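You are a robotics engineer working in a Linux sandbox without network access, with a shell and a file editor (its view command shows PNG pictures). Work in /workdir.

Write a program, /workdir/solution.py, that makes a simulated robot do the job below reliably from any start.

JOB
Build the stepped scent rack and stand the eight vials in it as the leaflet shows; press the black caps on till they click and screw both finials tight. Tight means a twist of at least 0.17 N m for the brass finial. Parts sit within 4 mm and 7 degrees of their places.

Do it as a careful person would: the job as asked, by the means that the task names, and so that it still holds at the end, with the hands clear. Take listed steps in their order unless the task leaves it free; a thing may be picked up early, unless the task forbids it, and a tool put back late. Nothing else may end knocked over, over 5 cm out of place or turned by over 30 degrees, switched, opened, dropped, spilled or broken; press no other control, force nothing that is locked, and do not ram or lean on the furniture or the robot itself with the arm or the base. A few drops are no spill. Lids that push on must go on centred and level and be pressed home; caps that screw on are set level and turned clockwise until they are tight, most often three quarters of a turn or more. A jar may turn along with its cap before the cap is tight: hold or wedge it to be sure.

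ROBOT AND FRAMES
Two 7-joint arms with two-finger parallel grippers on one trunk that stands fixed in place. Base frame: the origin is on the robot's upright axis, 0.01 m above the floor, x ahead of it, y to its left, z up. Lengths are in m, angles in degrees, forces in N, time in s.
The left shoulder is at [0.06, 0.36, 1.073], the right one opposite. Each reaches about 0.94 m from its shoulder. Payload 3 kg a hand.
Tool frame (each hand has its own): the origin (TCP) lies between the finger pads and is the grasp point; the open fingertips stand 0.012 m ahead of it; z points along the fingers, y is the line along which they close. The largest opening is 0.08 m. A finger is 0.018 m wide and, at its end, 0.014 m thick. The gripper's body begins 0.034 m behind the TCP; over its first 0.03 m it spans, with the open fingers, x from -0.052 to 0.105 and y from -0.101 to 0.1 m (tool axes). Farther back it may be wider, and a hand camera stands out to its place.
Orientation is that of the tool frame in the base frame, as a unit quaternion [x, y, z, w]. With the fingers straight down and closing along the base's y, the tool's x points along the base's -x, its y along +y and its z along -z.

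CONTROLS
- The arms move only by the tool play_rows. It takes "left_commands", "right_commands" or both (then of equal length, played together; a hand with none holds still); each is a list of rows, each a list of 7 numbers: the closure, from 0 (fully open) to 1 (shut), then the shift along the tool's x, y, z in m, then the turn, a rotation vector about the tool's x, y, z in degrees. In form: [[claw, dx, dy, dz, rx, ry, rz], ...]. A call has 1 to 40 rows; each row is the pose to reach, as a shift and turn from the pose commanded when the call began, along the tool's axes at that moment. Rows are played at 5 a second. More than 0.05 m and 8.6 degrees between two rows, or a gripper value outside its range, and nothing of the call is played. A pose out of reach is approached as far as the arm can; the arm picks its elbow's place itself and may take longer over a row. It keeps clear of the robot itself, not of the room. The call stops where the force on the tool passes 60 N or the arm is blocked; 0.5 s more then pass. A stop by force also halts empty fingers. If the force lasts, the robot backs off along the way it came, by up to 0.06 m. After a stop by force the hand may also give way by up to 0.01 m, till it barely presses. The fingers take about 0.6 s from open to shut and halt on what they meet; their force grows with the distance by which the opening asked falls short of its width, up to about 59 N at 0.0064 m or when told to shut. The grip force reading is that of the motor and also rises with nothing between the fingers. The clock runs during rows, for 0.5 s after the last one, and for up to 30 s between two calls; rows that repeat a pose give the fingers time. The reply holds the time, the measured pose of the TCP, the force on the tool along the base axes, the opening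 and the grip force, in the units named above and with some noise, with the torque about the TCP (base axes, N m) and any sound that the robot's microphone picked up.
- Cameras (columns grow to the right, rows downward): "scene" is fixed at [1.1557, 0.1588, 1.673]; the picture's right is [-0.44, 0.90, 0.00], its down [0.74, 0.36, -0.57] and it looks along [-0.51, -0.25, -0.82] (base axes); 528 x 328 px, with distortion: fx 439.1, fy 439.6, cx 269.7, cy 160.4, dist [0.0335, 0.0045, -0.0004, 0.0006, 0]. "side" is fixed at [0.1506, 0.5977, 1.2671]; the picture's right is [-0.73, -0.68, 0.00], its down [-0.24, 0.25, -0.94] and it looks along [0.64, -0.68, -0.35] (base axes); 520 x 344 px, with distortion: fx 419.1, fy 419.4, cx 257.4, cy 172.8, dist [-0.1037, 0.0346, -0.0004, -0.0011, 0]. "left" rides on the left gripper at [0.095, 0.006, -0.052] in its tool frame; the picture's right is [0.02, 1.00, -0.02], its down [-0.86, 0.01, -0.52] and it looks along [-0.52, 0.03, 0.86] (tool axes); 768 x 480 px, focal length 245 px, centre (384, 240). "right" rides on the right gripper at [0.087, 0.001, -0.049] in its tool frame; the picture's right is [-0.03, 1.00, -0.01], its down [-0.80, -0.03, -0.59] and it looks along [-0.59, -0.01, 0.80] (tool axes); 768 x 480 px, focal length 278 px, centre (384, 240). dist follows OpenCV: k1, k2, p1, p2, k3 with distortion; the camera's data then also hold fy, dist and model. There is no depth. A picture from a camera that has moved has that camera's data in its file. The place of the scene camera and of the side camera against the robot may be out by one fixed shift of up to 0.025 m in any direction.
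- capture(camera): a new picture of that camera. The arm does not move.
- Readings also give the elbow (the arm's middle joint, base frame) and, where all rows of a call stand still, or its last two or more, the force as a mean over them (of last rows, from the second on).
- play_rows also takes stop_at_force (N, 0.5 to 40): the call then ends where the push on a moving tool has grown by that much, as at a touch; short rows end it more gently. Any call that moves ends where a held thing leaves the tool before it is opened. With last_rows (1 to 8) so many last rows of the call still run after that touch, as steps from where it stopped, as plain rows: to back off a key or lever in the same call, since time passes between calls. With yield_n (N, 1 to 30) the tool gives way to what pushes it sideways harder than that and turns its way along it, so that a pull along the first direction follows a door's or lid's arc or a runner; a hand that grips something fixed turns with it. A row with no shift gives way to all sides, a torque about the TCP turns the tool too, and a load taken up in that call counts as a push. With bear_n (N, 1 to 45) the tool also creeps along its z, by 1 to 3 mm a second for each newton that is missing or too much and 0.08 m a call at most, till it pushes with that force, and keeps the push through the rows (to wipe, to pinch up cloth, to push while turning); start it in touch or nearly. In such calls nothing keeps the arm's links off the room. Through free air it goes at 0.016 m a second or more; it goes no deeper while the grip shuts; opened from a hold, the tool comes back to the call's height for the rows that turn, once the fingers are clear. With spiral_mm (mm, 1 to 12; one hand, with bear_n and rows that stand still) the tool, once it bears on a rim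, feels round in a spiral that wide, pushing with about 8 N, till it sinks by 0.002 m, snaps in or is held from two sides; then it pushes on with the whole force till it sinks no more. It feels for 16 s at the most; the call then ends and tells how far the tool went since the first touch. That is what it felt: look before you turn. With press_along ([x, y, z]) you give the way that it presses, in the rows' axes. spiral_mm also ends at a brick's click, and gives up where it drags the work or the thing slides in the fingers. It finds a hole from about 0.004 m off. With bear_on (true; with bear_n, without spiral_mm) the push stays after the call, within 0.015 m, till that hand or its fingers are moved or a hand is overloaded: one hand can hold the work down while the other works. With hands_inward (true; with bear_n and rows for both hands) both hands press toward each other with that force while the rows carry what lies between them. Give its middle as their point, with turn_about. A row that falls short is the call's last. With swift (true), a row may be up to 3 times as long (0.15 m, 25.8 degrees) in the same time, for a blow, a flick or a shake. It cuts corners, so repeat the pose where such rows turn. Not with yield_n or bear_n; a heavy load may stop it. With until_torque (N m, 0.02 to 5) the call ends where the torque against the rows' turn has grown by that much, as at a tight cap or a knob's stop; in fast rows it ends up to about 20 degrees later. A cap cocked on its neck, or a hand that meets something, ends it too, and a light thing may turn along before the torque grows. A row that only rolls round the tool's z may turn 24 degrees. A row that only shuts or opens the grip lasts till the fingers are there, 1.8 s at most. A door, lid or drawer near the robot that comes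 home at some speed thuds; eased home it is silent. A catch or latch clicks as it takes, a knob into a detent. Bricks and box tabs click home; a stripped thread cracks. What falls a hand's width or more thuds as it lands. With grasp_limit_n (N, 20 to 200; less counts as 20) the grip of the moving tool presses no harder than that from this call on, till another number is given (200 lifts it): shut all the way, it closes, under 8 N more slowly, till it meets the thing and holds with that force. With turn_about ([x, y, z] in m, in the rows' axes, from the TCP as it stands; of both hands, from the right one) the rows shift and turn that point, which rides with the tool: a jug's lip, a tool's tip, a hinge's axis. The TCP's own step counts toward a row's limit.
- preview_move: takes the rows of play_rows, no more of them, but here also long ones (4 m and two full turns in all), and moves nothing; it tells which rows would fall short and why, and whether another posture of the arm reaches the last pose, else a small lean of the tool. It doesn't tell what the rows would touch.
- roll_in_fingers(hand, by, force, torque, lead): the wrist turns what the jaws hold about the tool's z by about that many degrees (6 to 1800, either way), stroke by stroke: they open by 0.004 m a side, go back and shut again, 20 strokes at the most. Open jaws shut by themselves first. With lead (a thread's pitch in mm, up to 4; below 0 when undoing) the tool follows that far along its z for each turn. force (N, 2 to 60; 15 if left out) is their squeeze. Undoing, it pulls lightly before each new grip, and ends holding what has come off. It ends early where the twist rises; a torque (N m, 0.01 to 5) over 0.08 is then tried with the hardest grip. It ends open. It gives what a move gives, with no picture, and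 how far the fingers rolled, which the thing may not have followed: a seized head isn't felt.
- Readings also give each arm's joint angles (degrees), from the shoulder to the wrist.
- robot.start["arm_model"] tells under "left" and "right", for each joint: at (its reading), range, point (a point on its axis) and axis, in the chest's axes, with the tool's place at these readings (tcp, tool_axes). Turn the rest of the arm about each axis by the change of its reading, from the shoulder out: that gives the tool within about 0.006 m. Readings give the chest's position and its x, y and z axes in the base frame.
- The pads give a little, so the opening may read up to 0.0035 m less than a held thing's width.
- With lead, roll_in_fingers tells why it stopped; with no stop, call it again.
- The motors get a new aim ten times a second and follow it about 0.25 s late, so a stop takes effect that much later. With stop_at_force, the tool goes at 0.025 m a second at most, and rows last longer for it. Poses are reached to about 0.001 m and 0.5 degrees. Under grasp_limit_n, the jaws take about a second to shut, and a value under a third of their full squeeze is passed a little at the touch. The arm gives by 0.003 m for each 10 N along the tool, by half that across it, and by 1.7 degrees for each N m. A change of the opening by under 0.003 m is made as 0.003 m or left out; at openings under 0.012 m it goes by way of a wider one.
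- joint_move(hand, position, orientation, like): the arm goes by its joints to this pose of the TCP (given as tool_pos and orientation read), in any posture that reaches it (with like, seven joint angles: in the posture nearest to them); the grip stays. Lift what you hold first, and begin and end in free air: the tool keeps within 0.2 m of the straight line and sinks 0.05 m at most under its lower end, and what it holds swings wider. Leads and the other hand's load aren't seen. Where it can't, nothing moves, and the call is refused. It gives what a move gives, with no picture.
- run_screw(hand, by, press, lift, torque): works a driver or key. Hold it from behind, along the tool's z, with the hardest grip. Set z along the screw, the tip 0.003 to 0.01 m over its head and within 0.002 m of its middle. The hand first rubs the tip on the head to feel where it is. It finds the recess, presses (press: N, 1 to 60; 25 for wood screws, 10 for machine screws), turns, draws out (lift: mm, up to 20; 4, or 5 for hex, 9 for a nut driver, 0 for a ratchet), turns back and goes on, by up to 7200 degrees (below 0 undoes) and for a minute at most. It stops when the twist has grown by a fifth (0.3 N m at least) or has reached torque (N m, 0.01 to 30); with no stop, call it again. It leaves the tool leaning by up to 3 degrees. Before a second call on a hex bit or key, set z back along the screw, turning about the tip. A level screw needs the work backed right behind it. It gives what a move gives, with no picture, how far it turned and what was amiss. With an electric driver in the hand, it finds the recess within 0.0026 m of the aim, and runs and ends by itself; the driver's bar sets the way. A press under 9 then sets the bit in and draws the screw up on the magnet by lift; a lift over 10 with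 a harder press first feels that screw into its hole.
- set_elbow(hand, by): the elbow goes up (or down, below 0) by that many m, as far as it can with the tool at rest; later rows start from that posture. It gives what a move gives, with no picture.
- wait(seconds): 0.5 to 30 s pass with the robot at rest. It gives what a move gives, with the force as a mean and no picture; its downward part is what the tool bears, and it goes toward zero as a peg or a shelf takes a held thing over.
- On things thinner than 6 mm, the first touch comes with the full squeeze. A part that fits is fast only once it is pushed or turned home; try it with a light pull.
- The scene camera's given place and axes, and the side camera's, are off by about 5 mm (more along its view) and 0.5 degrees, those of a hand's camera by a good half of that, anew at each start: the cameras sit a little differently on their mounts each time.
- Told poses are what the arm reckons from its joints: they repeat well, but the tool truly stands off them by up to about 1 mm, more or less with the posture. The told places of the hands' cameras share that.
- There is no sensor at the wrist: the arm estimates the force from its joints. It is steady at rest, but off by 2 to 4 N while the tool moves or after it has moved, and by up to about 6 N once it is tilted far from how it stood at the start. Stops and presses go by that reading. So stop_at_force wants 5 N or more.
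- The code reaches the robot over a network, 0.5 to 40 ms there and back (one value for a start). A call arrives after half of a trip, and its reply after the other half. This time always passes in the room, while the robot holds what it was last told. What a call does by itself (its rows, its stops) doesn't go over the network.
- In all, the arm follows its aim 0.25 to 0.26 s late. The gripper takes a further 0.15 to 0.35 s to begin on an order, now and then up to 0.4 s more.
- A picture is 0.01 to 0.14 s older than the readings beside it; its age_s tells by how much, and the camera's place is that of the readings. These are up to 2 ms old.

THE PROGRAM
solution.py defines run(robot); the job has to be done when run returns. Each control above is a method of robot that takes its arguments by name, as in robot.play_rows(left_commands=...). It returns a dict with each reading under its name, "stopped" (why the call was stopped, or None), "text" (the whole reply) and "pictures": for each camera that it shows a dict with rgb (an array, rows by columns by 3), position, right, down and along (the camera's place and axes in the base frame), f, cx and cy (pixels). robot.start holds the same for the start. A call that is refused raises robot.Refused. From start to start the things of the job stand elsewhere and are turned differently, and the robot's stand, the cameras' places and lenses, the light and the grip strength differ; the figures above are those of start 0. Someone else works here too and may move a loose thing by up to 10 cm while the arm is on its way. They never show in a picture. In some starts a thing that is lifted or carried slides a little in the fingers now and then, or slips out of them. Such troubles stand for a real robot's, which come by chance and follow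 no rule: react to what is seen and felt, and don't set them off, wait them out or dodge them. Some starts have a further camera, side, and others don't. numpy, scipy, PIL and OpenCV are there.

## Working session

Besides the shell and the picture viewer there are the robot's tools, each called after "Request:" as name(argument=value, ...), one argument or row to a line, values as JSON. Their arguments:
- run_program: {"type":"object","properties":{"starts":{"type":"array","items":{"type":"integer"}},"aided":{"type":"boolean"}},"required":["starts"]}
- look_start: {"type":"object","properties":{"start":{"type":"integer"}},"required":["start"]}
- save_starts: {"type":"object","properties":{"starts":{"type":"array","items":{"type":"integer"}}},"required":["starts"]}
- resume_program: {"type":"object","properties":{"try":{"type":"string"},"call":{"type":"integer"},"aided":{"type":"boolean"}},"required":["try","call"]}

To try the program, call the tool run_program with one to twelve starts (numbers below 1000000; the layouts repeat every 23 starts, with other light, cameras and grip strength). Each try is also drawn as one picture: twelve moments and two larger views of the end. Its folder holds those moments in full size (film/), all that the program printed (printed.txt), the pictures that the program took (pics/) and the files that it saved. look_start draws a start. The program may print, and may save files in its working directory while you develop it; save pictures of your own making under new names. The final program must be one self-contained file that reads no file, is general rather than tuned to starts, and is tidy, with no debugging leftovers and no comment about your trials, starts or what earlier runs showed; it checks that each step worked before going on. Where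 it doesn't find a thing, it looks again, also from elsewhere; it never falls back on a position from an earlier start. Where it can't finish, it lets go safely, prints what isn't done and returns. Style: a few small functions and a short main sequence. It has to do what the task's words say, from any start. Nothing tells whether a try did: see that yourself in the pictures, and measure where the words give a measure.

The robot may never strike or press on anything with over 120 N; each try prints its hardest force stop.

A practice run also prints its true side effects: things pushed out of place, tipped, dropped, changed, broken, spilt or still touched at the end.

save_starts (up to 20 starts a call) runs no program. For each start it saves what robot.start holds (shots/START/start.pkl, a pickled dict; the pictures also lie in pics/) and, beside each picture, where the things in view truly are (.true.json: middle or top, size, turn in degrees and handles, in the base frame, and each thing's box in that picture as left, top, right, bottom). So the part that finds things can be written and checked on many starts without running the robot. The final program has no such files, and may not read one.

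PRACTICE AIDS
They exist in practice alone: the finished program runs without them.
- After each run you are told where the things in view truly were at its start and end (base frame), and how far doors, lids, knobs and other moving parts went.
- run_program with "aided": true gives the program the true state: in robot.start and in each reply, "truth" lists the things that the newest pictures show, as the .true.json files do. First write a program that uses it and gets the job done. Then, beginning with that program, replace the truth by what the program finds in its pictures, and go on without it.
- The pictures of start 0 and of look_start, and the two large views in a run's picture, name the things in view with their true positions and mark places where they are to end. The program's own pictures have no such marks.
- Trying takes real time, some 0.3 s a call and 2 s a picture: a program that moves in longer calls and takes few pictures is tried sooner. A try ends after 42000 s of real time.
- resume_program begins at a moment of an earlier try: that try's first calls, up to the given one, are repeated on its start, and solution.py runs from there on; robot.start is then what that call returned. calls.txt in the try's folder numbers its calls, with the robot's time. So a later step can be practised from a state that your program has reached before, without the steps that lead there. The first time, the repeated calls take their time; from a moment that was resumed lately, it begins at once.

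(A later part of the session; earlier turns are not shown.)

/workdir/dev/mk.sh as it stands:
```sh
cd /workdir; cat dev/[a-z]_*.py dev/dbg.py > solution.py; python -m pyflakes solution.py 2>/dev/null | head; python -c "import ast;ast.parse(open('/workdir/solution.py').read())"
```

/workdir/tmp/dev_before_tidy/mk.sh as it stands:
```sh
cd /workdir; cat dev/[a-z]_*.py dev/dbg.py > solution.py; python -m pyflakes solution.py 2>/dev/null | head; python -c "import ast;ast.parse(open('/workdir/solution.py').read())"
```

Request:
run_program(
  starts=[100,101,102,103,104,105,106,107,108,109,110,111],
)

```text
start 100: the program ran to its end; ended at 1121 s after 640 calls; force stops 0; side effects: none; picture: runs/034_start100/film.png
truly, at the start (base frame, m): stepped side middle [0.818, -0.184, 0.869], turned 87.0 degrees; stepped side middle [0.821, -0.136, 0.869], turned 87.0 degrees; three well rail middle [0.83, -0.565, 0.833], turned 87.0 degrees; red essence vial middle [0.706, 0.004, 0.844], turned -69.0 degrees; purple essence vial middle [0.693, -0.091, 0.844], turned 59.0 degrees; teal essence vial middle [0.75, -0.1, 0.844], turned -135.0 degrees; three well rail middle [0.692, -0.565, 0.833], turned 102.0 degrees; orange essence vial middle [0.83, -0.035, 0.844], turned -166.0 degrees; green essence vial middle [0.763, -0.043, 0.844], turned -80.0 degrees; pink essence vial middle [0.888, -0.075, 0.844], turned 15.0 degrees; two well rail middle [0.773, -0.547, 0.833], turned 88.0 degrees; blue essence vial middle [0.876, -0.041, 0.844], turned -120.0 degrees; yellow essence vial middle [0.73, -0.061, 0.844], turned 108.0 degrees; black pin cap middle [0.649, -0.342, 0.819], turned -50.0 degrees; black pin cap middle [0.682, -0.354,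 0.827], turned 103.0 degrees; black pin cap middle [0.649, -0.414, 0.819], turned 2.0 degrees
truly, at the end (base frame, m): stepped side middle [0.818, -0.248, 0.875], turned -94.0 degrees; stepped side middle [0.807, -0.414, 0.875], turned -94.0 degrees; three well rail middle [0.813, -0.332, 0.884], turned 86.0 degrees; red essence vial middle [0.779, -0.285, 0.879], turned -88.0 degrees; purple essence vial middle [0.775, -0.329, 0.879], turned 56.0 degrees; teal essence vial middle [0.773, -0.373, 0.879], turned -154.0 degrees; three well rail middle [0.776, -0.33, 0.858], turned 87.0 degrees; orange essence vial middle [0.817, -0.287, 0.905], turned 145.0 degrees; green essence vial middle [0.814, -0.331, 0.905], turned -99.0 degrees; pink essence vial middle [0.812, -0.376, 0.905], turned -18.0 degrees; two well rail middle [0.85, -0.334, 0.91], turned 86.0 degrees; blue essence vial middle [0.852, -0.309, 0.931], turned -140.0 degrees; yellow essence vial middle [0.848, -0.36, 0.931], turned 119.0 degrees; black pin cap middle [0.807, -0.414, 0.897], turned -39.0 degrees; black pin cap middle [0.781, -0.246, 0.872], turned 84.0 degrees; black pin cap middle [0.77, -0.412, 0.872], turned 14.0 degrees
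brass finial: tight at 0.41 N m
brass finial: tight at 0.36 N m
Done: the rack is built and the vials stand in it.

start 101: the program ran to its end; ended at 1439 s after 751 calls; force stops 1, the hardest at 60 N; side effects: none; picture: runs/034_start101/film.png
truly, at the start (base frame, m): stepped side middle [0.72, -0.127, 0.886], turned 90.0 degrees; stepped side middle [0.711, -0.101, 0.886], turned 95.0 degrees; three well rail middle [0.702, -0.502, 0.848], turned -85.0 degrees; red essence vial middle [0.834, -0.044, 0.838], turned 64.0 degrees; green essence vial middle [0.596, 0.033, 0.859], turned 153.0 degrees; blue essence vial middle [0.755, -0.035, 0.859], turned 60.0 degrees; three well rail middle [0.587, -0.539, 0.845], turned -79.0 degrees; yellow essence vial middle [0.6, -0.05, 0.859], turned 10.0 degrees; pink essence vial middle [0.606, -0.011, 0.859], turned -12.0 degrees; teal essence vial middle [0.696, 0.0, 0.859], turned -85.0 degrees; two well rail middle [0.768, -0.525, 0.848], turned 91.0 degrees; purple essence vial middle [0.658, -0.054, 0.859], turned -96.0 degrees; orange essence vial middle [0.762, 0.049, 0.859], turned 97.0 degrees; black pin cap middle [0.584, -0.145, 0.842], turned 180.0 degrees; black pin cap middle [0.603, -0.319, 0.842], turned -90.0 degrees; black pin cap middle [0.626, -0.161, 0.842], turned -81.0 degrees
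truly, at the end (base frame, m): stepped side middle [0.725, -0.194, 0.891], turned -90.0 degrees; stepped side middle [0.726, -0.366, 0.891], turned -90.0 degrees; three well rail middle [0.688, -0.28, 0.874], turned -90.0 degrees; red essence vial middle [0.688, -0.234, 0.896], turned -29.0 degrees; green essence vial middle [0.688, -0.279, 0.896], turned 138.0 degrees; blue essence vial middle [0.688, -0.325, 0.896], turned 30.0 degrees; three well rail middle [0.726, -0.28, 0.901], turned -90.0 degrees; yellow essence vial middle [0.726, -0.234, 0.923], turned -5.0 degrees; pink essence vial middle [0.727, -0.28, 0.923], turned -27.0 degrees; teal essence vial middle [0.726, -0.326, 0.923], turned -114.0 degrees; two well rail middle [0.764, -0.279, 0.927], turned 90.0 degrees; purple essence vial middle [0.764, -0.252, 0.949], turned -111.0 degrees; orange essence vial middle [0.764, -0.305, 0.949], turned 82.0 degrees; black pin cap middle [0.726, -0.366, 0.915], turned -180.0 degrees; black pin cap middle [0.687, -0.194, 0.888], turned -105.0 degrees; black pin cap middle [0.725, -0.194, 0.915], turned -171.0 degrees
brass finial: tight at 0.38 N m
brass finial: tight at 0.46 N m
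red vial: stopped in row 7 (right hand): the force on the tool passed its limit at 60 N (the readings are from after the stop); the commanded pose is now the measured one
Done: the rack is built and the vials stand in it.

start 102: the program ran to its end; ended at 1268 s after 710 calls; force stops 0; side effects: none; picture: runs/034_start102/film.png
truly, at the start (base frame, m): stepped side middle [0.739, -0.135, 0.875], turned 87.0 degrees; stepped side middle [0.73, -0.103, 0.875], turned 88.0 degrees; three well rail middle [0.686, -0.531, 0.836], turned -85.0 degrees; red essence vial middle [0.667, -0.032, 0.848], turned -156.0 degrees; purple essence vial middle [0.79, -0.024, 0.848], turned 34.0 degrees; teal essence vial middle [0.806, 0.037, 0.848], turned 10.0 degrees; three well rail middle [0.621, -0.518, 0.836], turned 88.0 degrees; orange essence vial middle [0.711, -0.061, 0.848], turned 79.0 degrees; green essence vial middle [0.606, -0.028, 0.848], turned -87.0 degrees; pink essence vial middle [0.748, 0.007, 0.848], turned 156.0 degrees; two well rail middle [0.755, -0.535, 0.836], turned -93.0 degrees; blue essence vial middle [0.683, 0.045, 0.848], turned -50.0 degrees; yellow essence vial middle [0.623, 0.035, 0.848], turned -168.0 degrees; black pin cap middle [0.579, -0.168, 0.822], turned -68.0 degrees; black pin cap middle [0.605, -0.116, 0.83], turned 131.0 degrees; black pin cap middle [0.646, -0.219, 0.83], turned 172.0 degrees
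truly, at the end (base frame, m): stepped side middle [0.731, -0.377, 0.88], turned -93.0 degrees; stepped side middle [0.74, -0.203, 0.88], turned -93.0 degrees; three well rail middle [0.697, -0.288, 0.862], turned -93.0 degrees; red essence vial middle [0.7, -0.242, 0.885], turned -175.0 degrees; purple essence vial middle [0.697, -0.288, 0.885], turned 16.0 degrees; teal essence vial middle [0.694, -0.335, 0.885], turned -23.0 degrees; three well rail middle [0.736, -0.29, 0.89], turned 87.0 degrees; orange essence vial middle [0.739, -0.244, 0.912], turned 61.0 degrees; green essence vial middle [0.736, -0.29, 0.912], turned -102.0 degrees; pink essence vial middle [0.734, -0.337, 0.912], turned 123.0 degrees; two well rail middle [0.774, -0.291, 0.917], turned -93.0 degrees; blue essence vial middle [0.776, -0.264, 0.939], turned -68.0 degrees; yellow essence vial middle [0.772, -0.318, 0.939], turned 174.0 degrees; black pin cap middle [0.731, -0.377, 0.904], turned -57.0 degrees; black pin cap middle [0.702, -0.201, 0.877], turned 99.0 degrees; black pin cap middle [0.692, -0.375, 0.877], turned -176.0 degrees
brass finial: tight at 0.37 N m
brass finial: tight at 0.40 N m
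Done: the rack is built and the vials stand in it.

start 103: the program ran to its end; ended at 1110 s after 647 calls; force stops 0; side effects: none; picture: runs/034_start103/film.png
truly, at the start (base frame, m): stepped side middle [0.789, -0.044, 0.881], turned 93.0 degrees; stepped side middle [0.783, -0.019, 0.881], turned 91.0 degrees; three well rail middle [0.76, -0.471, 0.842], turned 93.0 degrees; red essence vial middle [0.816, 0.106, 0.854], turned -77.0 degrees; purple essence vial middle [0.637, 0.015, 0.854], turned -172.0 degrees; teal essence vial middle [0.843, 0.076, 0.854], turned 75.0 degrees; three well rail middle [0.662, -0.449, 0.838], turned 79.0 degrees; orange essence vial middle [0.756, 0.083, 0.854], turned 39.0 degrees; green essence vial middle [0.717, 0.091, 0.854], turned 66.0 degrees; pink essence vial middle [0.663, 0.128, 0.854], turned -120.0 degrees; two well rail middle [0.844, -0.449, 0.842], turned -87.0 degrees; blue essence vial middle [0.72, 0.053, 0.854], turned 31.0 degrees; yellow essence vial middle [0.78, 0.147, 0.854], turned 176.0 degrees; black pin cap middle [0.697, -0.161, 0.836], turned -30.0 degrees; black pin cap middle [0.654, -0.287, 0.836], turned 179.0 degrees; black pin cap middle [0.642, -0.063, 0.836], turned -169.0 degrees
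truly, at the end (base frame, m): stepped side middle [0.804, -0.291, 0.887], turned -88.0 degrees; stepped side middle [0.796, -0.112, 0.887], turned -88.0 degrees; three well rail middle [0.761, -0.204, 0.869], turned 93.0 degrees; red essence vial middle [0.76, -0.156, 0.892], turned -75.0 degrees; purple essence vial middle [0.762, -0.204, 0.892], turned 161.0 degrees; teal essence vial middle [0.763, -0.251, 0.892], turned 49.0 degrees; three well rail middle [0.801, -0.202, 0.897], turned 93.0 degrees; orange essence vial middle [0.799, -0.154, 0.919], turned -3.0 degrees; green essence vial middle [0.801, -0.202, 0.919], turned 39.0 degrees; pink essence vial middle [0.804, -0.251, 0.919], turned -147.0 degrees; two well rail middle [0.84, -0.201, 0.924], turned -87.0 degrees; blue essence vial middle [0.839, -0.172, 0.947], turned 4.0 degrees; yellow essence vial middle [0.842, -0.228, 0.947], turned 163.0 degrees; black pin cap middle [0.804, -0.291, 0.911], turned -13.0 degrees; black pin cap middle [0.765, -0.293, 0.883], turned -179.0 degrees; black pin cap middle [0.796, -0.112, 0.911], turned 162.0 degrees
brass finial: tight at 0.37 N m
brass finial: tight at 0.45 N m
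Done: the rack is built and the vials stand in it.

start 104: the program ran to its end; ended at 1188 s after 643 calls; force stops 0; side effects: none; picture: runs/034_start104/film.png
truly, at the start (base frame, m): stepped side middle [0.695, 0.017, 0.879], turned 92.0 degrees; stepped side middle [0.693, 0.068, 0.879], turned 92.0 degrees; three well rail middle [0.684, -0.375, 0.84], turned 90.0 degrees; red essence vial middle [0.691, 0.185, 0.852], turned -120.0 degrees; green essence vial middle [0.636, 0.095, 0.852], turned 60.0 degrees; teal essence vial middle [0.67, 0.115, 0.852], turned 95.0 degrees; three well rail middle [0.738, -0.406, 0.84], turned 90.0 degrees; orange essence vial middle [0.724, 0.168, 0.852], turned -144.0 degrees; yellow essence vial middle [0.619, 0.139, 0.852], turned 140.0 degrees; blue essence vial middle [0.757, 0.106, 0.852], turned -71.0 degrees; two well rail middle [0.59, -0.397, 0.84], turned 76.0 degrees; pink essence vial middle [0.559, 0.172, 0.852], turned -24.0 degrees; purple essence vial middle [0.595, 0.096, 0.852], turned -175.0 degrees; black pin cap middle [0.556, -0.052, 0.834], turned -56.0 degrees; black pin cap middle [0.608, -0.086, 0.834], turned -174.0 degrees; black pin cap middle [0.598, -0.007, 0.834], turned 67.0 degrees
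truly, at the end (base frame, m): stepped side middle [0.71, -0.226, 0.885], turned -88.0 degrees; stepped side middle [0.703, -0.051, 0.885], turned -88.0 degrees; three well rail middle [0.708, -0.138, 0.894], turned 92.0 degrees; red essence vial middle [0.667, -0.093, 0.889], turned -118.0 degrees; green essence vial middle [0.669, -0.139, 0.889], turned 47.0 degrees; teal essence vial middle [0.671, -0.186, 0.889], turned 68.0 degrees; three well rail middle [0.668, -0.139, 0.867], turned 92.0 degrees; orange essence vial middle [0.706, -0.091, 0.917], turned -142.0 degrees; yellow essence vial middle [0.708, -0.138, 0.917], turned 128.0 degrees; blue essence vial middle [0.71, -0.185, 0.917], turned -98.0 degrees; two well rail middle [0.745, -0.136, 0.921], turned 92.0 degrees; pink essence vial middle [0.745, -0.109, 0.944], turned -37.0 degrees; purple essence vial middle [0.747, -0.164, 0.944], turned 173.0 degrees; black pin cap middle [0.671, -0.227, 0.881], turned -68.0 degrees; black pin cap middle [0.711, -0.226, 0.91], turned -157.0 degrees; black pin cap middle [0.664, -0.052, 0.881], turned 98.0 degrees
brass finial: tight at 0.46 N m
brass finial: tight at 0.35 N m
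Done: the rack is built and the vials stand in it.

start 105: the program ran to its end; ended at 1210 s after 706 calls; force stops 0; side effects: none; picture: runs/034_start105/film.png
truly, at the start (base frame, m): stepped side middle [0.755, -0.157, 0.871], turned 84.0 degrees; stepped side middle [0.748, -0.128, 0.871], turned 82.0 degrees; three well rail middle [0.627, -0.534, 0.835], turned -100.0 degrees; red essence vial middle [0.794, -0.044, 0.846], turned -96.0 degrees; green essence vial middle [0.824, -0.018, 0.846], turned -28.0 degrees; blue essence vial middle [0.647, -0.034, 0.846], turned -176.0 degrees; three well rail middle [0.761, -0.537, 0.835], turned 83.0 degrees; yellow essence vial middle [0.787, 0.02, 0.846], turned -173.0 degrees; pink essence vial middle [0.671, 0.025, 0.846], turned 24.0 degrees; teal essence vial middle [0.662, -0.071, 0.846], turned -139.0 degrees; two well rail middle [0.698, -0.525, 0.835], turned -100.0 degrees; purple essence vial middle [0.759, -0.028, 0.846], turned -6.0 degrees; orange essence vial middle [0.702, -0.044, 0.846], turned 42.0 degrees; black pin cap middle [0.658, -0.114, 0.829], turned -25.0 degrees; black pin cap middle [0.562, -0.497, 0.821], turned 152.0 degrees; black pin cap middle [0.581, -0.347, 0.821], turned -174.0 degrees
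truly, at the end (base frame, m): stepped side middle [0.735, -0.386, 0.877], turned -96.0 degrees; stepped side middle [0.753, -0.221, 0.877], turned -96.0 degrees; three well rail middle [0.708, -0.3, 0.86], turned -96.0 degrees; red essence vial middle [0.713, -0.255, 0.881], turned -132.0 degrees; green essence vial middle [0.707, -0.3, 0.881], turned -64.0 degrees; blue essence vial middle [0.703, -0.344, 0.881], turned 148.0 degrees; three well rail middle [0.744, -0.304, 0.886], turned 84.0 degrees; yellow essence vial middle [0.75, -0.26, 0.907], turned 151.0 degrees; pink essence vial middle [0.745, -0.304, 0.907], turned 3.0 degrees; teal essence vial middle [0.74, -0.349, 0.907], turned 156.0 degrees; two well rail middle [0.78, -0.307, 0.911], turned -96.0 degrees; purple essence vial middle [0.782, -0.281, 0.933], turned 4.0 degrees; orange essence vial middle [0.777, -0.333, 0.933], turned 20.0 degrees; black pin cap middle [0.735, -0.386, 0.899], turned -76.0 degrees; black pin cap middle [0.698, -0.382, 0.873], turned 161.0 degrees; black pin cap middle [0.753, -0.221, 0.899], turned -167.0 degrees
brass finial: tight at 0.34 N m
brass finial: tight at 0.36 N m
Done: the rack is built and the vials stand in it.

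start 106: the program ran to its end; ended at 1266 s after 695 calls; force stops 0; side effects: none; picture: runs/034_start106/film.png
truly, at the start (base frame, m): stepped side middle [0.694, -0.127, 0.873], turned 90.0 degrees; stepped side middle [0.695, -0.078, 0.873], turned 90.0 degrees; three well rail middle [0.649, -0.514, 0.835], turned 84.0 degrees; red essence vial middle [0.589, -0.014, 0.846], turned 15.0 degrees; teal essence vial middle [0.61, -0.07, 0.846], turned -15.0 degrees; purple essence vial middle [0.719, -0.03, 0.846], turned -8.0 degrees; three well rail middle [0.546, -0.525, 0.83], turned 100.0 degrees; pink essence vial middle [0.748, 0.011, 0.846], turned 111.0 degrees; orange essence vial middle [0.701, 0.047, 0.846], turned -58.0 degrees; green essence vial middle [0.631, 0.016, 0.846], turned -4.0 degrees; two well rail middle [0.727, -0.52, 0.835], turned -90.0 degrees; yellow essence vial middle [0.642, -0.021, 0.846], turned -45.0 degrees; blue essence vial middle [0.562, -0.036, 0.846], turned -87.0 degrees; black pin cap middle [0.583, -0.209, 0.829], turned 96.0 degrees; black pin cap middle [0.553, -0.077, 0.829], turned 142.0 degrees; black pin cap middle [0.616, -0.11, 0.829], turned -173.0 degrees
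truly, at the end (base frame, m): stepped side middle [0.697, -0.194, 0.878], turned -91.0 degrees; stepped side middle [0.695, -0.366, 0.878], turned -91.0 degrees; three well rail middle [0.658, -0.279, 0.861], turned 89.0 degrees; red essence vial middle [0.659, -0.233, 0.883], turned -30.0 degrees; teal essence vial middle [0.659, -0.279, 0.883], turned -31.0 degrees; purple essence vial middle [0.657, -0.324, 0.883], turned -39.0 degrees; three well rail middle [0.696, -0.281, 0.888], turned 89.0 degrees; pink essence vial middle [0.697, -0.234, 0.91], turned 65.0 degrees; orange essence vial middle [0.696, -0.281, 0.91], turned -74.0 degrees; green essence vial middle [0.696, -0.326, 0.91], turned -34.0 degrees; two well rail middle [0.734, -0.28, 0.914], turned -90.0 degrees; yellow essence vial middle [0.735, -0.252, 0.936], turned -91.0 degrees; blue essence vial middle [0.734, -0.306, 0.936], turned -102.0 degrees; black pin cap middle [0.657, -0.365, 0.875], turned 94.0 degrees; black pin cap middle [0.695, -0.366, 0.902], turned 111.0 degrees; black pin cap middle [0.697, -0.194, 0.902], turned 125.0 degrees
brass finial: tight at 0.33 N m
brass finial: it slipped out of the fingers
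brass finial: tight at 0.29 N m
Done: the rack is built and the vials stand in it.

start 107: the program ran to its end; ended at 516 s after 246 calls; force stops 0; side effects: none; picture: runs/034_start107/film.png
truly, at the start (base frame, m): stepped side middle [0.735, -0.066, 0.886], turned 90.0 degrees; stepped side middle [0.741, 0.0, 0.886], turned 93.0 degrees; three well rail middle [0.692, -0.499, 0.849], turned 76.0 degrees; red essence vial middle [0.799, 0.075, 0.86], turned -112.0 degrees; green essence vial middle [0.773, 0.03, 0.86], turned -103.0 degrees; teal essence vial middle [0.65, 0.079, 0.86], turned 55.0 degrees; three well rail middle [0.79, -0.495, 0.849], turned -104.0 degrees; orange essence vial middle [0.612, -0.025, 0.86], turned 137.0 degrees; yellow essence vial middle [0.636, 0.027, 0.86], turned -45.0 degrees; blue essence vial middle [0.745, 0.079, 0.86], turned -146.0 degrees; two well rail middle [0.637, -0.473, 0.849], turned 81.0 degrees; pink essence vial middle [0.697, 0.075, 0.86], turned 142.0 degrees; purple essence vial middle [0.684, 0.031, 0.86], turned -31.0 degrees; black pin cap middle [0.609, -0.402, 0.842], turned 8.0 degrees; black pin cap middle [0.631, -0.051, 0.842], turned 61.0 degrees; black pin cap middle [0.651, -0.103, 0.842], turned 78.0 degrees
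truly, at the end (base frame, m): stepped side middle [0.747, -0.133, 0.892], turned -90.0 degrees; stepped side middle [0.747, -0.304, 0.892], turned -90.0 degrees; three well rail middle [0.71, -0.219, 0.874], turned 90.0 degrees; red essence vial middle [0.799, 0.075, 0.86], turned -112.0 degrees; green essence vial middle [0.773, 0.03, 0.86], turned -103.0 degrees; teal essence vial middle [0.65, 0.079, 0.86], turned 55.0 degrees; three well rail middle [0.748, -0.218, 0.901], turned -90.0 degrees; orange essence vial middle [0.612, -0.025, 0.86], turned 137.0 degrees; yellow essence vial middle [0.636, 0.027, 0.86], turned -45.0 degrees; blue essence vial middle [0.745, 0.079, 0.86], turned -146.0 degrees; two well rail middle [0.637, -0.473, 0.849], turned 81.0 degrees; pink essence vial middle [0.697, 0.075, 0.86], turned 142.0 degrees; purple essence vial middle [0.684, 0.031, 0.86], turned -31.0 degrees; black pin cap middle [0.609, -0.402, 0.842], turned 8.0 degrees; black pin cap middle [0.631, -0.051, 0.842], turned 61.0 degrees; black pin cap middle [0.651, -0.103, 0.842], turned 78.0 degrees
black cap: no hand can get at it
black cap: no hand can get at it
black cap: no hand can get at it
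black cap: no hand can get at it
black cap: no hand can get at it
Not done: black cap: no hand can get at it. Not fitted: maple two well rail, red vial, orange vial, yellow vial, green vial, teal vial, blue vial, purple vial, pink vial, black cap, black cap, black cap, black cap, brass finial, brass finial.

start 108: the program ran to its end; ended at 2033 s after 1151 calls; force stops 0; side effects: none; picture: runs/034_start108/film.png
truly, at the start (base frame, m): stepped side middle [0.823, 0.097, 0.877], turned 90.0 degrees; stepped side middle [0.815, 0.175, 0.877], turned 95.0 degrees; three well rail middle [0.819, -0.298, 0.838], turned 82.0 degrees; red essence vial middle [0.688, 0.24, 0.85], turned 92.0 degrees; green essence vial middle [0.677, 0.273, 0.85], turned 1.0 degrees; orange essence vial middle [0.86, 0.217, 0.85], turned 47.0 degrees; three well rail middle [0.716, -0.351, 0.834], turned 105.0 degrees; pink essence vial middle [0.811, 0.229, 0.85], turned 67.0 degrees; yellow essence vial middle [0.806, 0.265, 0.85], turned 53.0 degrees; teal essence vial middle [0.75, 0.212, 0.85], turned 54.0 degrees; two well rail middle [0.886, -0.29, 0.838], turned 90.0 degrees; purple essence vial middle [0.844, 0.273, 0.85], turned -63.0 degrees; blue essence vial middle [0.697, 0.188, 0.85], turned -47.0 degrees; black pin cap middle [0.675, 0.144, 0.832], turned -114.0 degrees; black pin cap middle [0.657, 0.082, 0.824], turned 76.0 degrees; black pin cap middle [0.667, 0.001, 0.824], turned 8.0 degrees
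truly, at the end (base frame, m): stepped side middle [0.845, -0.118, 0.883], turned -85.0 degrees; stepped side middle [0.831, 0.057, 0.883], turned -85.0 degrees; three well rail middle [0.799, -0.034, 0.865], turned 95.0 degrees; red essence vial middle [0.796, 0.013, 0.887], turned 96.0 degrees; green essence vial middle [0.8, -0.035, 0.887], turned 21.0 degrees; orange essence vial middle [0.803, -0.081, 0.887], turned 67.0 degrees; three well rail middle [0.838, -0.03, 0.892], turned 95.0 degrees; pink essence vial middle [0.835, 0.016, 0.915], turned 101.0 degrees; yellow essence vial middle [0.838, -0.031, 0.915], turned 87.0 degrees; teal essence vial middle [0.842, -0.078, 0.915], turned 14.0 degrees; two well rail middle [0.877, -0.027, 0.919], turned 94.0 degrees; purple essence vial middle [0.876, 0.0, 0.942], turned -73.0 degrees; blue essence vial middle [0.879, -0.054, 0.942], turned -57.0 degrees; black pin cap middle [0.792, 0.053, 0.879], turned -139.0 degrees; black pin cap middle [0.806, -0.122, 0.879], turned 81.0 degrees; black pin cap middle [0.831, 0.057, 0.907], turned -17.0 degrees
oak side: no hand can get at it
oak side: it is not seen
oak side: it is not seen
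brass finial: tight at 0.51 N m
brass finial: tight at 0.33 N m
purple vial: the arm falls short
Done: the rack is built and the vials stand in it.

start 109: the program ran to its end; ended at 1294 s after 704 calls; force stops 0; side effects: none; picture: runs/034_start109/film.png
truly, at the start (base frame, m): stepped side middle [0.787, -0.133, 0.869], turned 93.0 degrees; stepped side middle [0.792, -0.103, 0.869], turned 89.0 degrees; three well rail middle [0.688, -0.548, 0.832], turned 90.0 degrees; red essence vial middle [0.798, -0.022, 0.843], turned 126.0 degrees; green essence vial middle [0.673, -0.049, 0.843], turned -164.0 degrees; orange essence vial middle [0.829, 0.016, 0.843], turned 68.0 degrees; three well rail middle [0.815, -0.559, 0.832], turned -82.0 degrees; pink essence vial middle [0.779, 0.022, 0.843], turned -115.0 degrees; yellow essence vial middle [0.669, 0.001, 0.843], turned 26.0 degrees; teal essence vial middle [0.84, -0.047, 0.843], turned -142.0 degrees; two well rail middle [0.747, -0.543, 0.832], turned -87.0 degrees; purple essence vial middle [0.734, 0.022, 0.843], turned -61.0 degrees; blue essence vial middle [0.742, -0.069, 0.843], turned -169.0 degrees; black pin cap middle [0.663, -0.196, 0.826], turned 0.0 degrees; black pin cap middle [0.688, -0.096, 0.826], turned -111.0 degrees; black pin cap middle [0.681, -0.39, 0.826], turned 149.0 degrees
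truly, at the end (base frame, m): stepped side middle [0.796, -0.218, 0.875], turned -92.0 degrees; stepped side middle [0.792, -0.387, 0.875], turned -92.0 degrees; three well rail middle [0.757, -0.302, 0.857], turned 88.0 degrees; red essence vial middle [0.758, -0.256, 0.879], turned 80.0 degrees; green essence vial middle [0.757, -0.302, 0.879], turned 176.0 degrees; orange essence vial middle [0.756, -0.346, 0.879], turned 42.0 degrees; three well rail middle [0.794, -0.302, 0.884], turned -91.0 degrees; pink essence vial middle [0.795, -0.257, 0.905], turned -146.0 degrees; yellow essence vial middle [0.795, -0.302, 0.905], turned 9.0 degrees; teal essence vial middle [0.793, -0.348, 0.905], turned -159.0 degrees; two well rail middle [0.832, -0.303, 0.91], turned -92.0 degrees; purple essence vial middle [0.833, -0.276, 0.932], turned -92.0 degrees; blue essence vial middle [0.83, -0.33, 0.932], turned -171.0 degrees; black pin cap middle [0.759, -0.217, 0.871], turned -20.0 degrees; black pin cap middle [0.792, -0.387, 0.898], turned 168.0 degrees; black pin cap middle [0.754, -0.386, 0.871], turned 148.0 degrees
oak side: it slipped out of the fingers
brass finial: tight at 0.36 N m
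brass finial: tight at 0.42 N m
Done: the rack is built and the vials stand in it.

start 110: the program ran to its end; ended at 1316 s after 750 calls; force stops 0; side effects: none; picture: runs/034_start110/film.png
truly, at the start (base frame, m): stepped side middle [0.698, -0.102, 0.884], turned 88.0 degrees; stepped side middle [0.7, -0.051, 0.884], turned 88.0 degrees; three well rail middle [0.729, -0.502, 0.845], turned 75.0 degrees; red essence vial middle [0.586, 0.053, 0.857], turned 105.0 degrees; yellow essence vial middle [0.778, 0.001, 0.857], turned -52.0 degrees; orange essence vial middle [0.727, -0.001, 0.857], turned -38.0 degrees; three well rail middle [0.647, -0.5, 0.845], turned 88.0 degrees; pink essence vial middle [0.772, 0.069, 0.857], turned -11.0 degrees; green essence vial middle [0.627, 0.059, 0.857], turned -97.0 degrees; purple essence vial middle [0.674, 0.063, 0.857], turned 126.0 degrees; two well rail middle [0.572, -0.519, 0.845], turned -78.0 degrees; teal essence vial middle [0.682, -0.002, 0.857], turned 50.0 degrees; blue essence vial middle [0.557, -0.011, 0.857], turned 127.0 degrees; black pin cap middle [0.593, -0.164, 0.839], turned 50.0 degrees; black pin cap middle [0.557, -0.203, 0.839], turned 80.0 degrees; black pin cap middle [0.623, -0.073, 0.839], turned 24.0 degrees
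truly, at the end (base frame, m): stepped side middle [0.7, -0.17, 0.89], turned -93.0 degrees; stepped side middle [0.693, -0.346, 0.89], turned -93.0 degrees; three well rail middle [0.697, -0.258, 0.899], turned 88.0 degrees; red essence vial middle [0.66, -0.209, 0.894], turned 84.0 degrees; yellow essence vial middle [0.658, -0.256, 0.894], turned -54.0 degrees; orange essence vial middle [0.657, -0.303, 0.894], turned -70.0 degrees; three well rail middle [0.658, -0.256, 0.871], turned 88.0 degrees; pink essence vial middle [0.699, -0.211, 0.921], turned -58.0 degrees; green essence vial middle [0.697, -0.258, 0.921], turned -114.0 degrees; purple essence vial middle [0.696, -0.305, 0.921], turned 94.0 degrees; two well rail middle [0.736, -0.259, 0.926], turned -92.0 degrees; teal essence vial middle [0.737, -0.232, 0.948], turned 32.0 degrees; blue essence vial middle [0.736, -0.286, 0.948], turned 110.0 degrees; black pin cap middle [0.693, -0.346, 0.913], turned 63.0 degrees; black pin cap middle [0.661, -0.168, 0.886], turned 62.0 degrees; black pin cap middle [0.7, -0.17, 0.913], turned -38.0 degrees
brass finial: no hand can get at it
brass finial: tight at 0.44 N m
brass finial: tight at 0.44 N m
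Done: the rack is built and the vials stand in it.

start 111: the program ran to its end; ended at 1246 s after 686 calls; force stops 0; side effects: none; picture: runs/034_start111/film.png
truly, at the start (base frame, m): stepped side middle [0.796, -0.203, 0.887], turned 84.0 degrees; stepped side middle [0.814, -0.14, 0.887], turned 83.0 degrees; three well rail middle [0.799, -0.58, 0.85], turned 74.0 degrees; red essence vial middle [0.681, -0.102, 0.861], turned -66.0 degrees; purple essence vial middle [0.737, -0.089, 0.861], turned -59.0 degrees; teal essence vial middle [0.761, -0.036, 0.861], turned 48.0 degrees; three well rail middle [0.648, -0.595, 0.85], turned 90.0 degrees; yellow essence vial middle [0.819, -0.074, 0.861], turned -78.0 degrees; pink essence vial middle [0.708, -0.143, 0.861], turned -88.0 degrees; blue essence vial middle [0.696, -0.011, 0.861], turned 2.0 degrees; two well rail middle [0.736, -0.575, 0.85], turned -104.0 degrees; orange essence vial middle [0.869, -0.067, 0.861], turned -113.0 degrees; green essence vial middle [0.842, -0.1, 0.861], turned 112.0 degrees; black pin cap middle [0.646, -0.168, 0.836], turned -170.0 degrees; black pin cap middle [0.652, -0.254, 0.844], turned 132.0 degrees; black pin cap middle [0.691, -0.18, 0.844], turned -59.0 degrees
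truly, at the end (base frame, m): stepped side middle [0.788, -0.268, 0.892], turned -92.0 degrees; stepped side middle [0.784, -0.435, 0.892], turned -92.0 degrees; three well rail middle [0.786, -0.352, 0.901], turned 88.0 degrees; red essence vial middle [0.75, -0.306, 0.896], turned -67.0 degrees; purple essence vial middle [0.748, -0.35, 0.896], turned -60.0 degrees; teal essence vial middle [0.747, -0.395, 0.896], turned 16.0 degrees; three well rail middle [0.749, -0.351, 0.875], turned 88.0 degrees; yellow essence vial middle [0.788, -0.307, 0.923], turned -95.0 degrees; pink essence vial middle [0.786, -0.352, 0.923], turned -90.0 degrees; blue essence vial middle [0.785, -0.397, 0.923], turned -29.0 degrees; two well rail middle [0.822, -0.352, 0.927], turned -91.0 degrees; orange essence vial middle [0.824, -0.327, 0.949], turned -144.0 degrees; green essence vial middle [0.822, -0.378, 0.949], turned 140.0 degrees; black pin cap middle [0.788, -0.268, 0.915], turned -157.0 degrees; black pin cap middle [0.746, -0.434, 0.889], turned 130.0 degrees; black pin cap middle [0.751, -0.267, 0.889], turned -135.0 degrees
brass finial: tight at 0.40 N m
brass finial: it slipped out of the fingers
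brass finial: tight at 0.40 N m
Done: the rack is built and the vials stand in it.
```

```bash
cd /workdir; ls runs/034_start107 runs/034_start107/pics | head -20; ls runs/034_start107/pics | wc -l; head -c 900 runs/034_start107/calls.txt; grep -n "passed its limit" runs/034_start101/calls.txt | cut -c1-300; cat runs/034_start107/pics/$(ls runs/034_start107/pics | grep json | tail -1)
```

```text
runs/034_start107:
calls.txt
film
film.png
pics
printed.txt
solution.py

runs/034_start107/pics:
000_left.json
000_left.png
000_right.json
000_right.png
000_scene.json
000_scene.png
000_side.json
000_side.png
001_right.json
001_right.png
002_left.json
164
1 0.1 s capture
2 0.2 s capture
3 2.1 s play_rows
4 5.1 s play_rows
5 7.0 s play_rows
6 7.0 s capture
7 9.0 s play_rows
8 9.0 s capture
9 11.0 s play_rows
10 11.0 s capture
11 17.7 s play_rows
12 17.7 s capture
13 20.7 s play_rows
14 20.7 s capture
15 23.9 s play_rows
16 23.9 s capture
17 26.1 s play_rows
18 26.1 s capture
19 29.3 s play_rows
20 29.3 s capture
21 32.3 s play_rows
22 35.2 s play_rows
23 36.4 s joint_move
24 40.6 s play_rows
25 40.6 s capture
26 43.6 s play_rows
27 43.6 s capture
28 46.6 s play_rows
29 46.6 s capture
30 50.0 s play_rows
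31 50.0 s capture
32 53.2 s play_rows
33 53.2 s capture
34 84.3 s play_rows
35 89.2 s play_rows
36 90.1 s play_rows
37 91.7 s joint_move
38 94.9 s play_rows
39 94.9 s capture
40 101.3 s play_rows
41 103.0 s play_rows
42 103.0 s capture
43 104.6 s play_rows
44 104.6 s capture
45 106.2 s play_rows
46 107.5 s play_rows
47 108.7 s play_rows
48 {"position": [0.7571, 0.0, 1.1252], "right": [0.1683, -0.9856, -0.0192], "down": [-0.9555, -0.1679, 0.2426], "along": [-0.2423, -0.0224, -0.9699], "f": 263.1, "cx": 384.0, "cy": 240.0, "age_s": 0.129}
```

View /workdir/runs/034_start107/film.png

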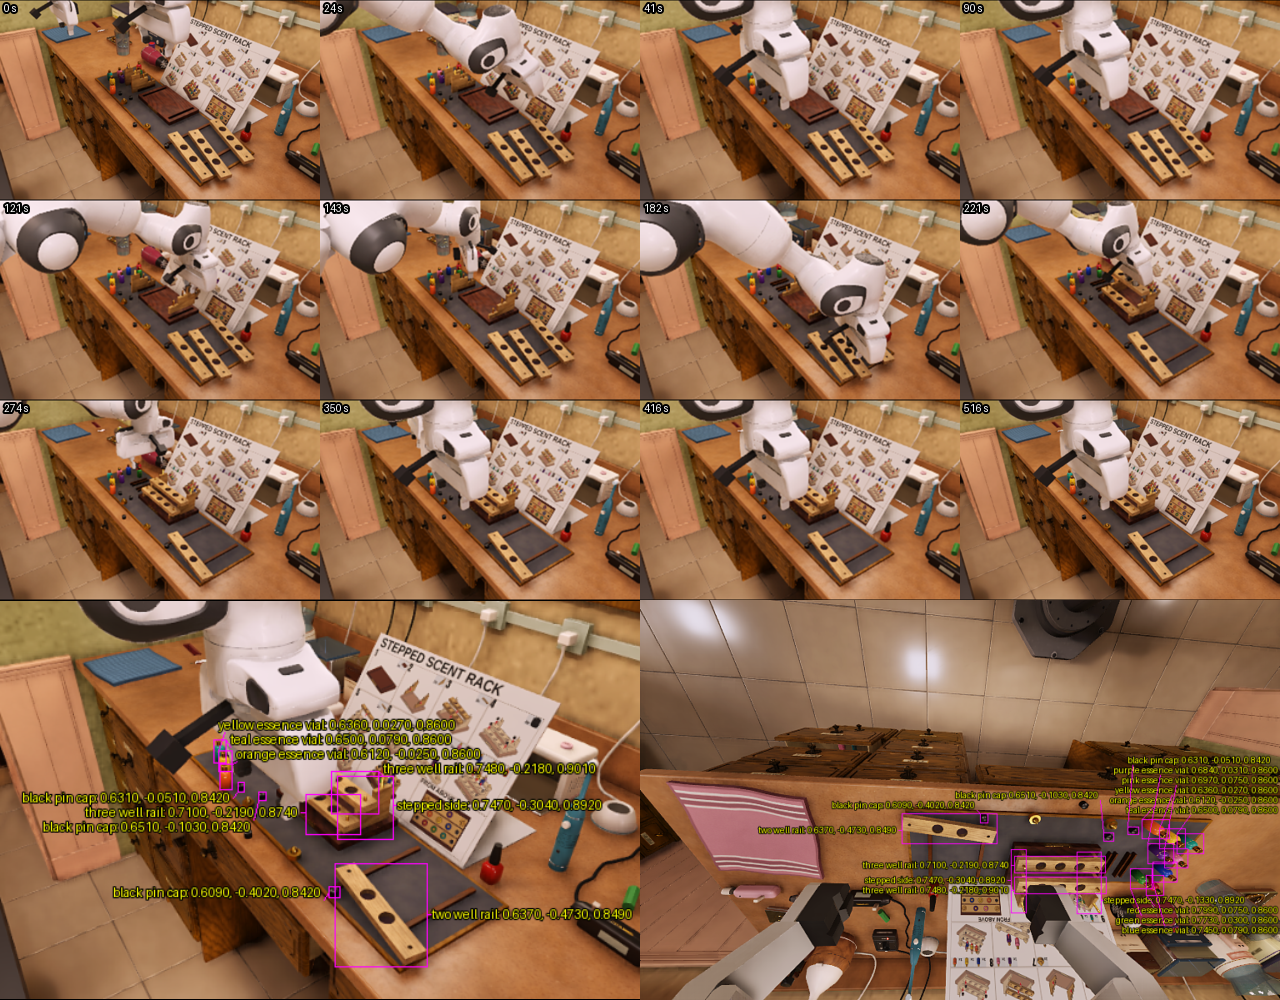

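```bash
cd /workdir && bash dev/mk.sh && tail -3 solution.py
```

```text
    except Exception:
        import traceback; print(traceback.format_exc()[-900:])
    print(' '*3000+'end')
```

Request:
run_program(
  starts=[107,101,108,110],
)

```text
start 107: the program ran to its end; ended at 1204 s after 674 calls; force stops 0; side effects: none; picture: runs/035_start107/film.png
truly, at the start (base frame, m): stepped side middle [0.735, -0.066, 0.886], turned 90.0 degrees; stepped side middle [0.741, 0.0, 0.886], turned 93.0 degrees; three well rail middle [0.692, -0.499, 0.849], turned 76.0 degrees; red essence vial middle [0.799, 0.075, 0.86], turned -112.0 degrees; green essence vial middle [0.773, 0.03, 0.86], turned -103.0 degrees; teal essence vial middle [0.65, 0.079, 0.86], turned 55.0 degrees; three well rail middle [0.79, -0.495, 0.849], turned -104.0 degrees; orange essence vial middle [0.612, -0.025, 0.86], turned 137.0 degrees; yellow essence vial middle [0.636, 0.027, 0.86], turned -45.0 degrees; blue essence vial middle [0.745, 0.079, 0.86], turned -146.0 degrees; two well rail middle [0.637, -0.473, 0.849], turned 81.0 degrees; pink essence vial middle [0.697, 0.075, 0.86], turned 142.0 degrees; purple essence vial middle [0.684, 0.031, 0.86], turned -31.0 degrees; black pin cap middle [0.609, -0.402, 0.842], turned 8.0 degrees; black pin cap middle [0.631, -0.051, 0.842], turned 61.0 degrees; black pin cap middle [0.651, -0.103, 0.842], turned 78.0 degrees
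truly, at the end (base frame, m): stepped side middle [0.748, -0.133, 0.892], turned -90.0 degrees; stepped side middle [0.748, -0.303, 0.892], turned -90.0 degrees; three well rail middle [0.711, -0.217, 0.874], turned 90.0 degrees; red essence vial middle [0.711, -0.172, 0.896], turned -113.0 degrees; green essence vial middle [0.71, -0.218, 0.896], turned -119.0 degrees; teal essence vial middle [0.71, -0.263, 0.896], turned 25.0 degrees; three well rail middle [0.749, -0.218, 0.901], turned -90.0 degrees; orange essence vial middle [0.749, -0.172, 0.923], turned 122.0 degrees; yellow essence vial middle [0.749, -0.217, 0.923], turned -60.0 degrees; blue essence vial middle [0.749, -0.263, 0.923], turned -161.0 degrees; two well rail middle [0.786, -0.218, 0.927], turned 90.0 degrees; pink essence vial middle [0.786, -0.192, 0.949], turned 127.0 degrees; purple essence vial middle [0.786, -0.245, 0.949], turned -46.0 degrees; black pin cap middle [0.748, -0.133, 0.915], turned 8.0 degrees; black pin cap middle [0.748, -0.303, 0.915], turned -28.0 degrees; black pin cap middle [0.71, -0.133, 0.888], turned 78.0 degrees
                                                                                                                                                                                                                                                                                                                                                                                                                                                                                                                                                                                                                                                                                                                                                                                                                                                                                                                                                                                                                                                                                                                                                                                                                                                                                                            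                                                                                                                                                                                                                                                                                                                                                                                                                                                                                                                                                                                                                                                                                                                                                                                                                                                                                                                                                                                                                                                                                                                                                                                                                                                                                    end

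start 101: the program ran to its end; ended at 1366 s after 716 calls; force stops 0; side effects: none; picture: runs/035_start101/film.png
truly, at the start (base frame, m): stepped side middle [0.72, -0.127, 0.886], turned 90.0 degrees; stepped side middle [0.711, -0.101, 0.886], turned 95.0 degrees; three well rail middle [0.702, -0.502, 0.848], turned -85.0 degrees; red essence vial middle [0.834, -0.044, 0.838], turned 64.0 degrees; green essence vial middle [0.596, 0.033, 0.859], turned 153.0 degrees; blue essence vial middle [0.755, -0.035, 0.859], turned 60.0 degrees; three well rail middle [0.587, -0.539, 0.845], turned -79.0 degrees; yellow essence vial middle [0.6, -0.05, 0.859], turned 10.0 degrees; pink essence vial middle [0.606, -0.011, 0.859], turned -12.0 degrees; teal essence vial middle [0.696, 0.0, 0.859], turned -85.0 degrees; two well rail middle [0.768, -0.525, 0.848], turned 91.0 degrees; purple essence vial middle [0.658, -0.054, 0.859], turned -96.0 degrees; orange essence vial middle [0.762, 0.049, 0.859], turned 97.0 degrees; black pin cap middle [0.584, -0.145, 0.842], turned 180.0 degrees; black pin cap middle [0.603, -0.319, 0.842], turned -90.0 degrees; black pin cap middle [0.626, -0.161, 0.842], turned -81.0 degrees
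truly, at the end (base frame, m): stepped side middle [0.724, -0.194, 0.891], turned -90.0 degrees; stepped side middle [0.727, -0.366, 0.891], turned -90.0 degrees; three well rail middle [0.687, -0.28, 0.874], turned -89.0 degrees; red essence vial middle [0.687, -0.234, 0.896], turned -33.0 degrees; green essence vial middle [0.687, -0.28, 0.896], turned 138.0 degrees; blue essence vial middle [0.688, -0.325, 0.896], turned 30.0 degrees; three well rail middle [0.726, -0.28, 0.901], turned -89.0 degrees; yellow essence vial middle [0.726, -0.234, 0.923], turned -4.0 degrees; pink essence vial middle [0.725, -0.28, 0.923], turned -27.0 degrees; teal essence vial middle [0.727, -0.326, 0.923], turned -115.0 degrees; two well rail middle [0.763, -0.28, 0.927], turned 91.0 degrees; purple essence vial middle [0.762, -0.254, 0.949], turned -110.0 degrees; orange essence vial middle [0.763, -0.307, 0.949], turned 83.0 degrees; black pin cap middle [0.727, -0.366, 0.915], turned 180.0 degrees; black pin cap middle [0.686, -0.194, 0.888], turned -105.0 degrees; black pin cap middle [0.724, -0.194, 0.915], turned -171.0 degrees
                                                                                                                                                                                                                                                                                                                                                                                                                                                                                                                                                                                                                                                                                                                                                                                                                                                                                                                                                                                                                                                                                                                                                                                                                                                                                                           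                                                                                                                                                                                                                                                                                                                                                                                                                                                                                                                                                                                                                                                                                                                                                                                                                                                                                                                                                                                                                                                                                                                                                                                                                                                                                     end

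start 108: the program ran to its end; ended at 496 s after 173 calls; force stops 0; side effects: none; picture: runs/035_start108/film.png
truly, at the start (base frame, m): stepped side middle [0.823, 0.097, 0.877], turned 90.0 degrees; stepped side middle [0.815, 0.175, 0.877], turned 95.0 degrees; three well rail middle [0.819, -0.298, 0.838], turned 82.0 degrees; red essence vial middle [0.688, 0.24, 0.85], turned 92.0 degrees; green essence vial middle [0.677, 0.273, 0.85], turned 1.0 degrees; orange essence vial middle [0.86, 0.217, 0.85], turned 47.0 degrees; three well rail middle [0.716, -0.351, 0.834], turned 105.0 degrees; pink essence vial middle [0.811, 0.229, 0.85], turned 67.0 degrees; yellow essence vial middle [0.806, 0.265, 0.85], turned 53.0 degrees; teal essence vial middle [0.75, 0.212, 0.85], turned 54.0 degrees; two well rail middle [0.886, -0.29, 0.838], turned 90.0 degrees; purple essence vial middle [0.844, 0.273, 0.85], turned -63.0 degrees; blue essence vial middle [0.697, 0.188, 0.85], turned -47.0 degrees; black pin cap middle [0.675, 0.144, 0.832], turned -114.0 degrees; black pin cap middle [0.657, 0.082, 0.824], turned 76.0 degrees; black pin cap middle [0.667, 0.001, 0.824], turned 8.0 degrees
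truly, at the end (base frame, m): stepped side middle [0.823, 0.097, 0.877], turned 90.0 degrees; stepped side middle [0.815, 0.175, 0.877], turned 95.0 degrees; three well rail middle [0.819, -0.298, 0.838], turned 82.0 degrees; red essence vial middle [0.688, 0.24, 0.85], turned 92.0 degrees; green essence vial middle [0.677, 0.273, 0.85], turned 1.0 degrees; orange essence vial middle [0.86, 0.217, 0.85], turned 47.0 degrees; three well rail middle [0.716, -0.351, 0.834], turned 105.0 degrees; pink essence vial middle [0.811, 0.229, 0.85], turned 67.0 degrees; yellow essence vial middle [0.806, 0.265, 0.85], turned 53.0 degrees; teal essence vial middle [0.75, 0.212, 0.85], turned 54.0 degrees; two well rail middle [0.886, -0.29, 0.838], turned 90.0 degrees; purple essence vial middle [0.844, 0.273, 0.85], turned -63.0 degrees; blue essence vial middle [0.697, 0.188, 0.85], turned -47.0 degrees; black pin cap middle [0.675, 0.144, 0.832], turned -114.0 degrees; black pin cap middle [0.657, 0.082, 0.824], turned 76.0 degrees; black pin cap middle [0.667, 0.001, 0.824], turned 8.0 degrees
                                                                                                                                                                                                                                                                                                                                                                                                                                                                                                                                                                                                                                                                                                                                                                                                                                                                                                                                                                                                                                                                                                                                                                                                                                                                                                                                            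                                                                                                                                                                                                                                                                                                                                                                                                                                                                                                                                                                                                                                                                                                                                                                                                                                                                                                                                                                                                                                                                                                                                                                                                                                                    end

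start 110: the program ran to its end; ended at 1209 s after 687 calls; force stops 0; side effects: none; picture: runs/035_start110/film.png
truly, at the start (base frame, m): stepped side middle [0.698, -0.102, 0.884], turned 88.0 degrees; stepped side middle [0.7, -0.051, 0.884], turned 88.0 degrees; three well rail middle [0.729, -0.502, 0.845], turned 75.0 degrees; red essence vial middle [0.586, 0.053, 0.857], turned 105.0 degrees; yellow essence vial middle [0.778, 0.001, 0.857], turned -52.0 degrees; orange essence vial middle [0.727, -0.001, 0.857], turned -38.0 degrees; three well rail middle [0.647, -0.5, 0.845], turned 88.0 degrees; pink essence vial middle [0.772, 0.069, 0.857], turned -11.0 degrees; green essence vial middle [0.627, 0.059, 0.857], turned -97.0 degrees; purple essence vial middle [0.674, 0.063, 0.857], turned 126.0 degrees; two well rail middle [0.572, -0.519, 0.845], turned -78.0 degrees; teal essence vial middle [0.682, -0.002, 0.857], turned 50.0 degrees; blue essence vial middle [0.557, -0.011, 0.857], turned 127.0 degrees; black pin cap middle [0.593, -0.164, 0.839], turned 50.0 degrees; black pin cap middle [0.557, -0.203, 0.839], turned 80.0 degrees; black pin cap middle [0.623, -0.073, 0.839], turned 24.0 degrees
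truly, at the end (base frame, m): stepped side middle [0.693, -0.346, 0.89], turned -93.0 degrees; stepped side middle [0.699, -0.171, 0.89], turned -93.0 degrees; three well rail middle [0.697, -0.258, 0.899], turned 88.0 degrees; red essence vial middle [0.66, -0.21, 0.894], turned 84.0 degrees; yellow essence vial middle [0.659, -0.256, 0.894], turned -54.0 degrees; orange essence vial middle [0.656, -0.304, 0.894], turned -71.0 degrees; three well rail middle [0.658, -0.257, 0.871], turned 88.0 degrees; pink essence vial middle [0.698, -0.211, 0.921], turned -59.0 degrees; green essence vial middle [0.697, -0.258, 0.921], turned -114.0 degrees; purple essence vial middle [0.695, -0.305, 0.921], turned 94.0 degrees; two well rail middle [0.735, -0.26, 0.926], turned -92.0 degrees; teal essence vial middle [0.737, -0.232, 0.948], turned 32.0 degrees; blue essence vial middle [0.735, -0.287, 0.948], turned 110.0 degrees; black pin cap middle [0.693, -0.346, 0.913], turned 63.0 degrees; black pin cap middle [0.66, -0.169, 0.886], turned 62.0 degrees; black pin cap middle [0.699, -0.171, 0.913], turned -39.0 degrees
                                                                                                                                                                                                                                                                                                                                                                                                                                                                                                                                                                                                                                                                                                                                                                                                                                                                                                                                                                                                                                                                                                                                                                                                                                                                                                                  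                                                                                                                                                                                                                                                                                                                                                                                                                                                                                                                                                                                                                                                                                                                                                                                                                                                                                                                                                                                                                                                                                                                                                                                                                                                                              end
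```

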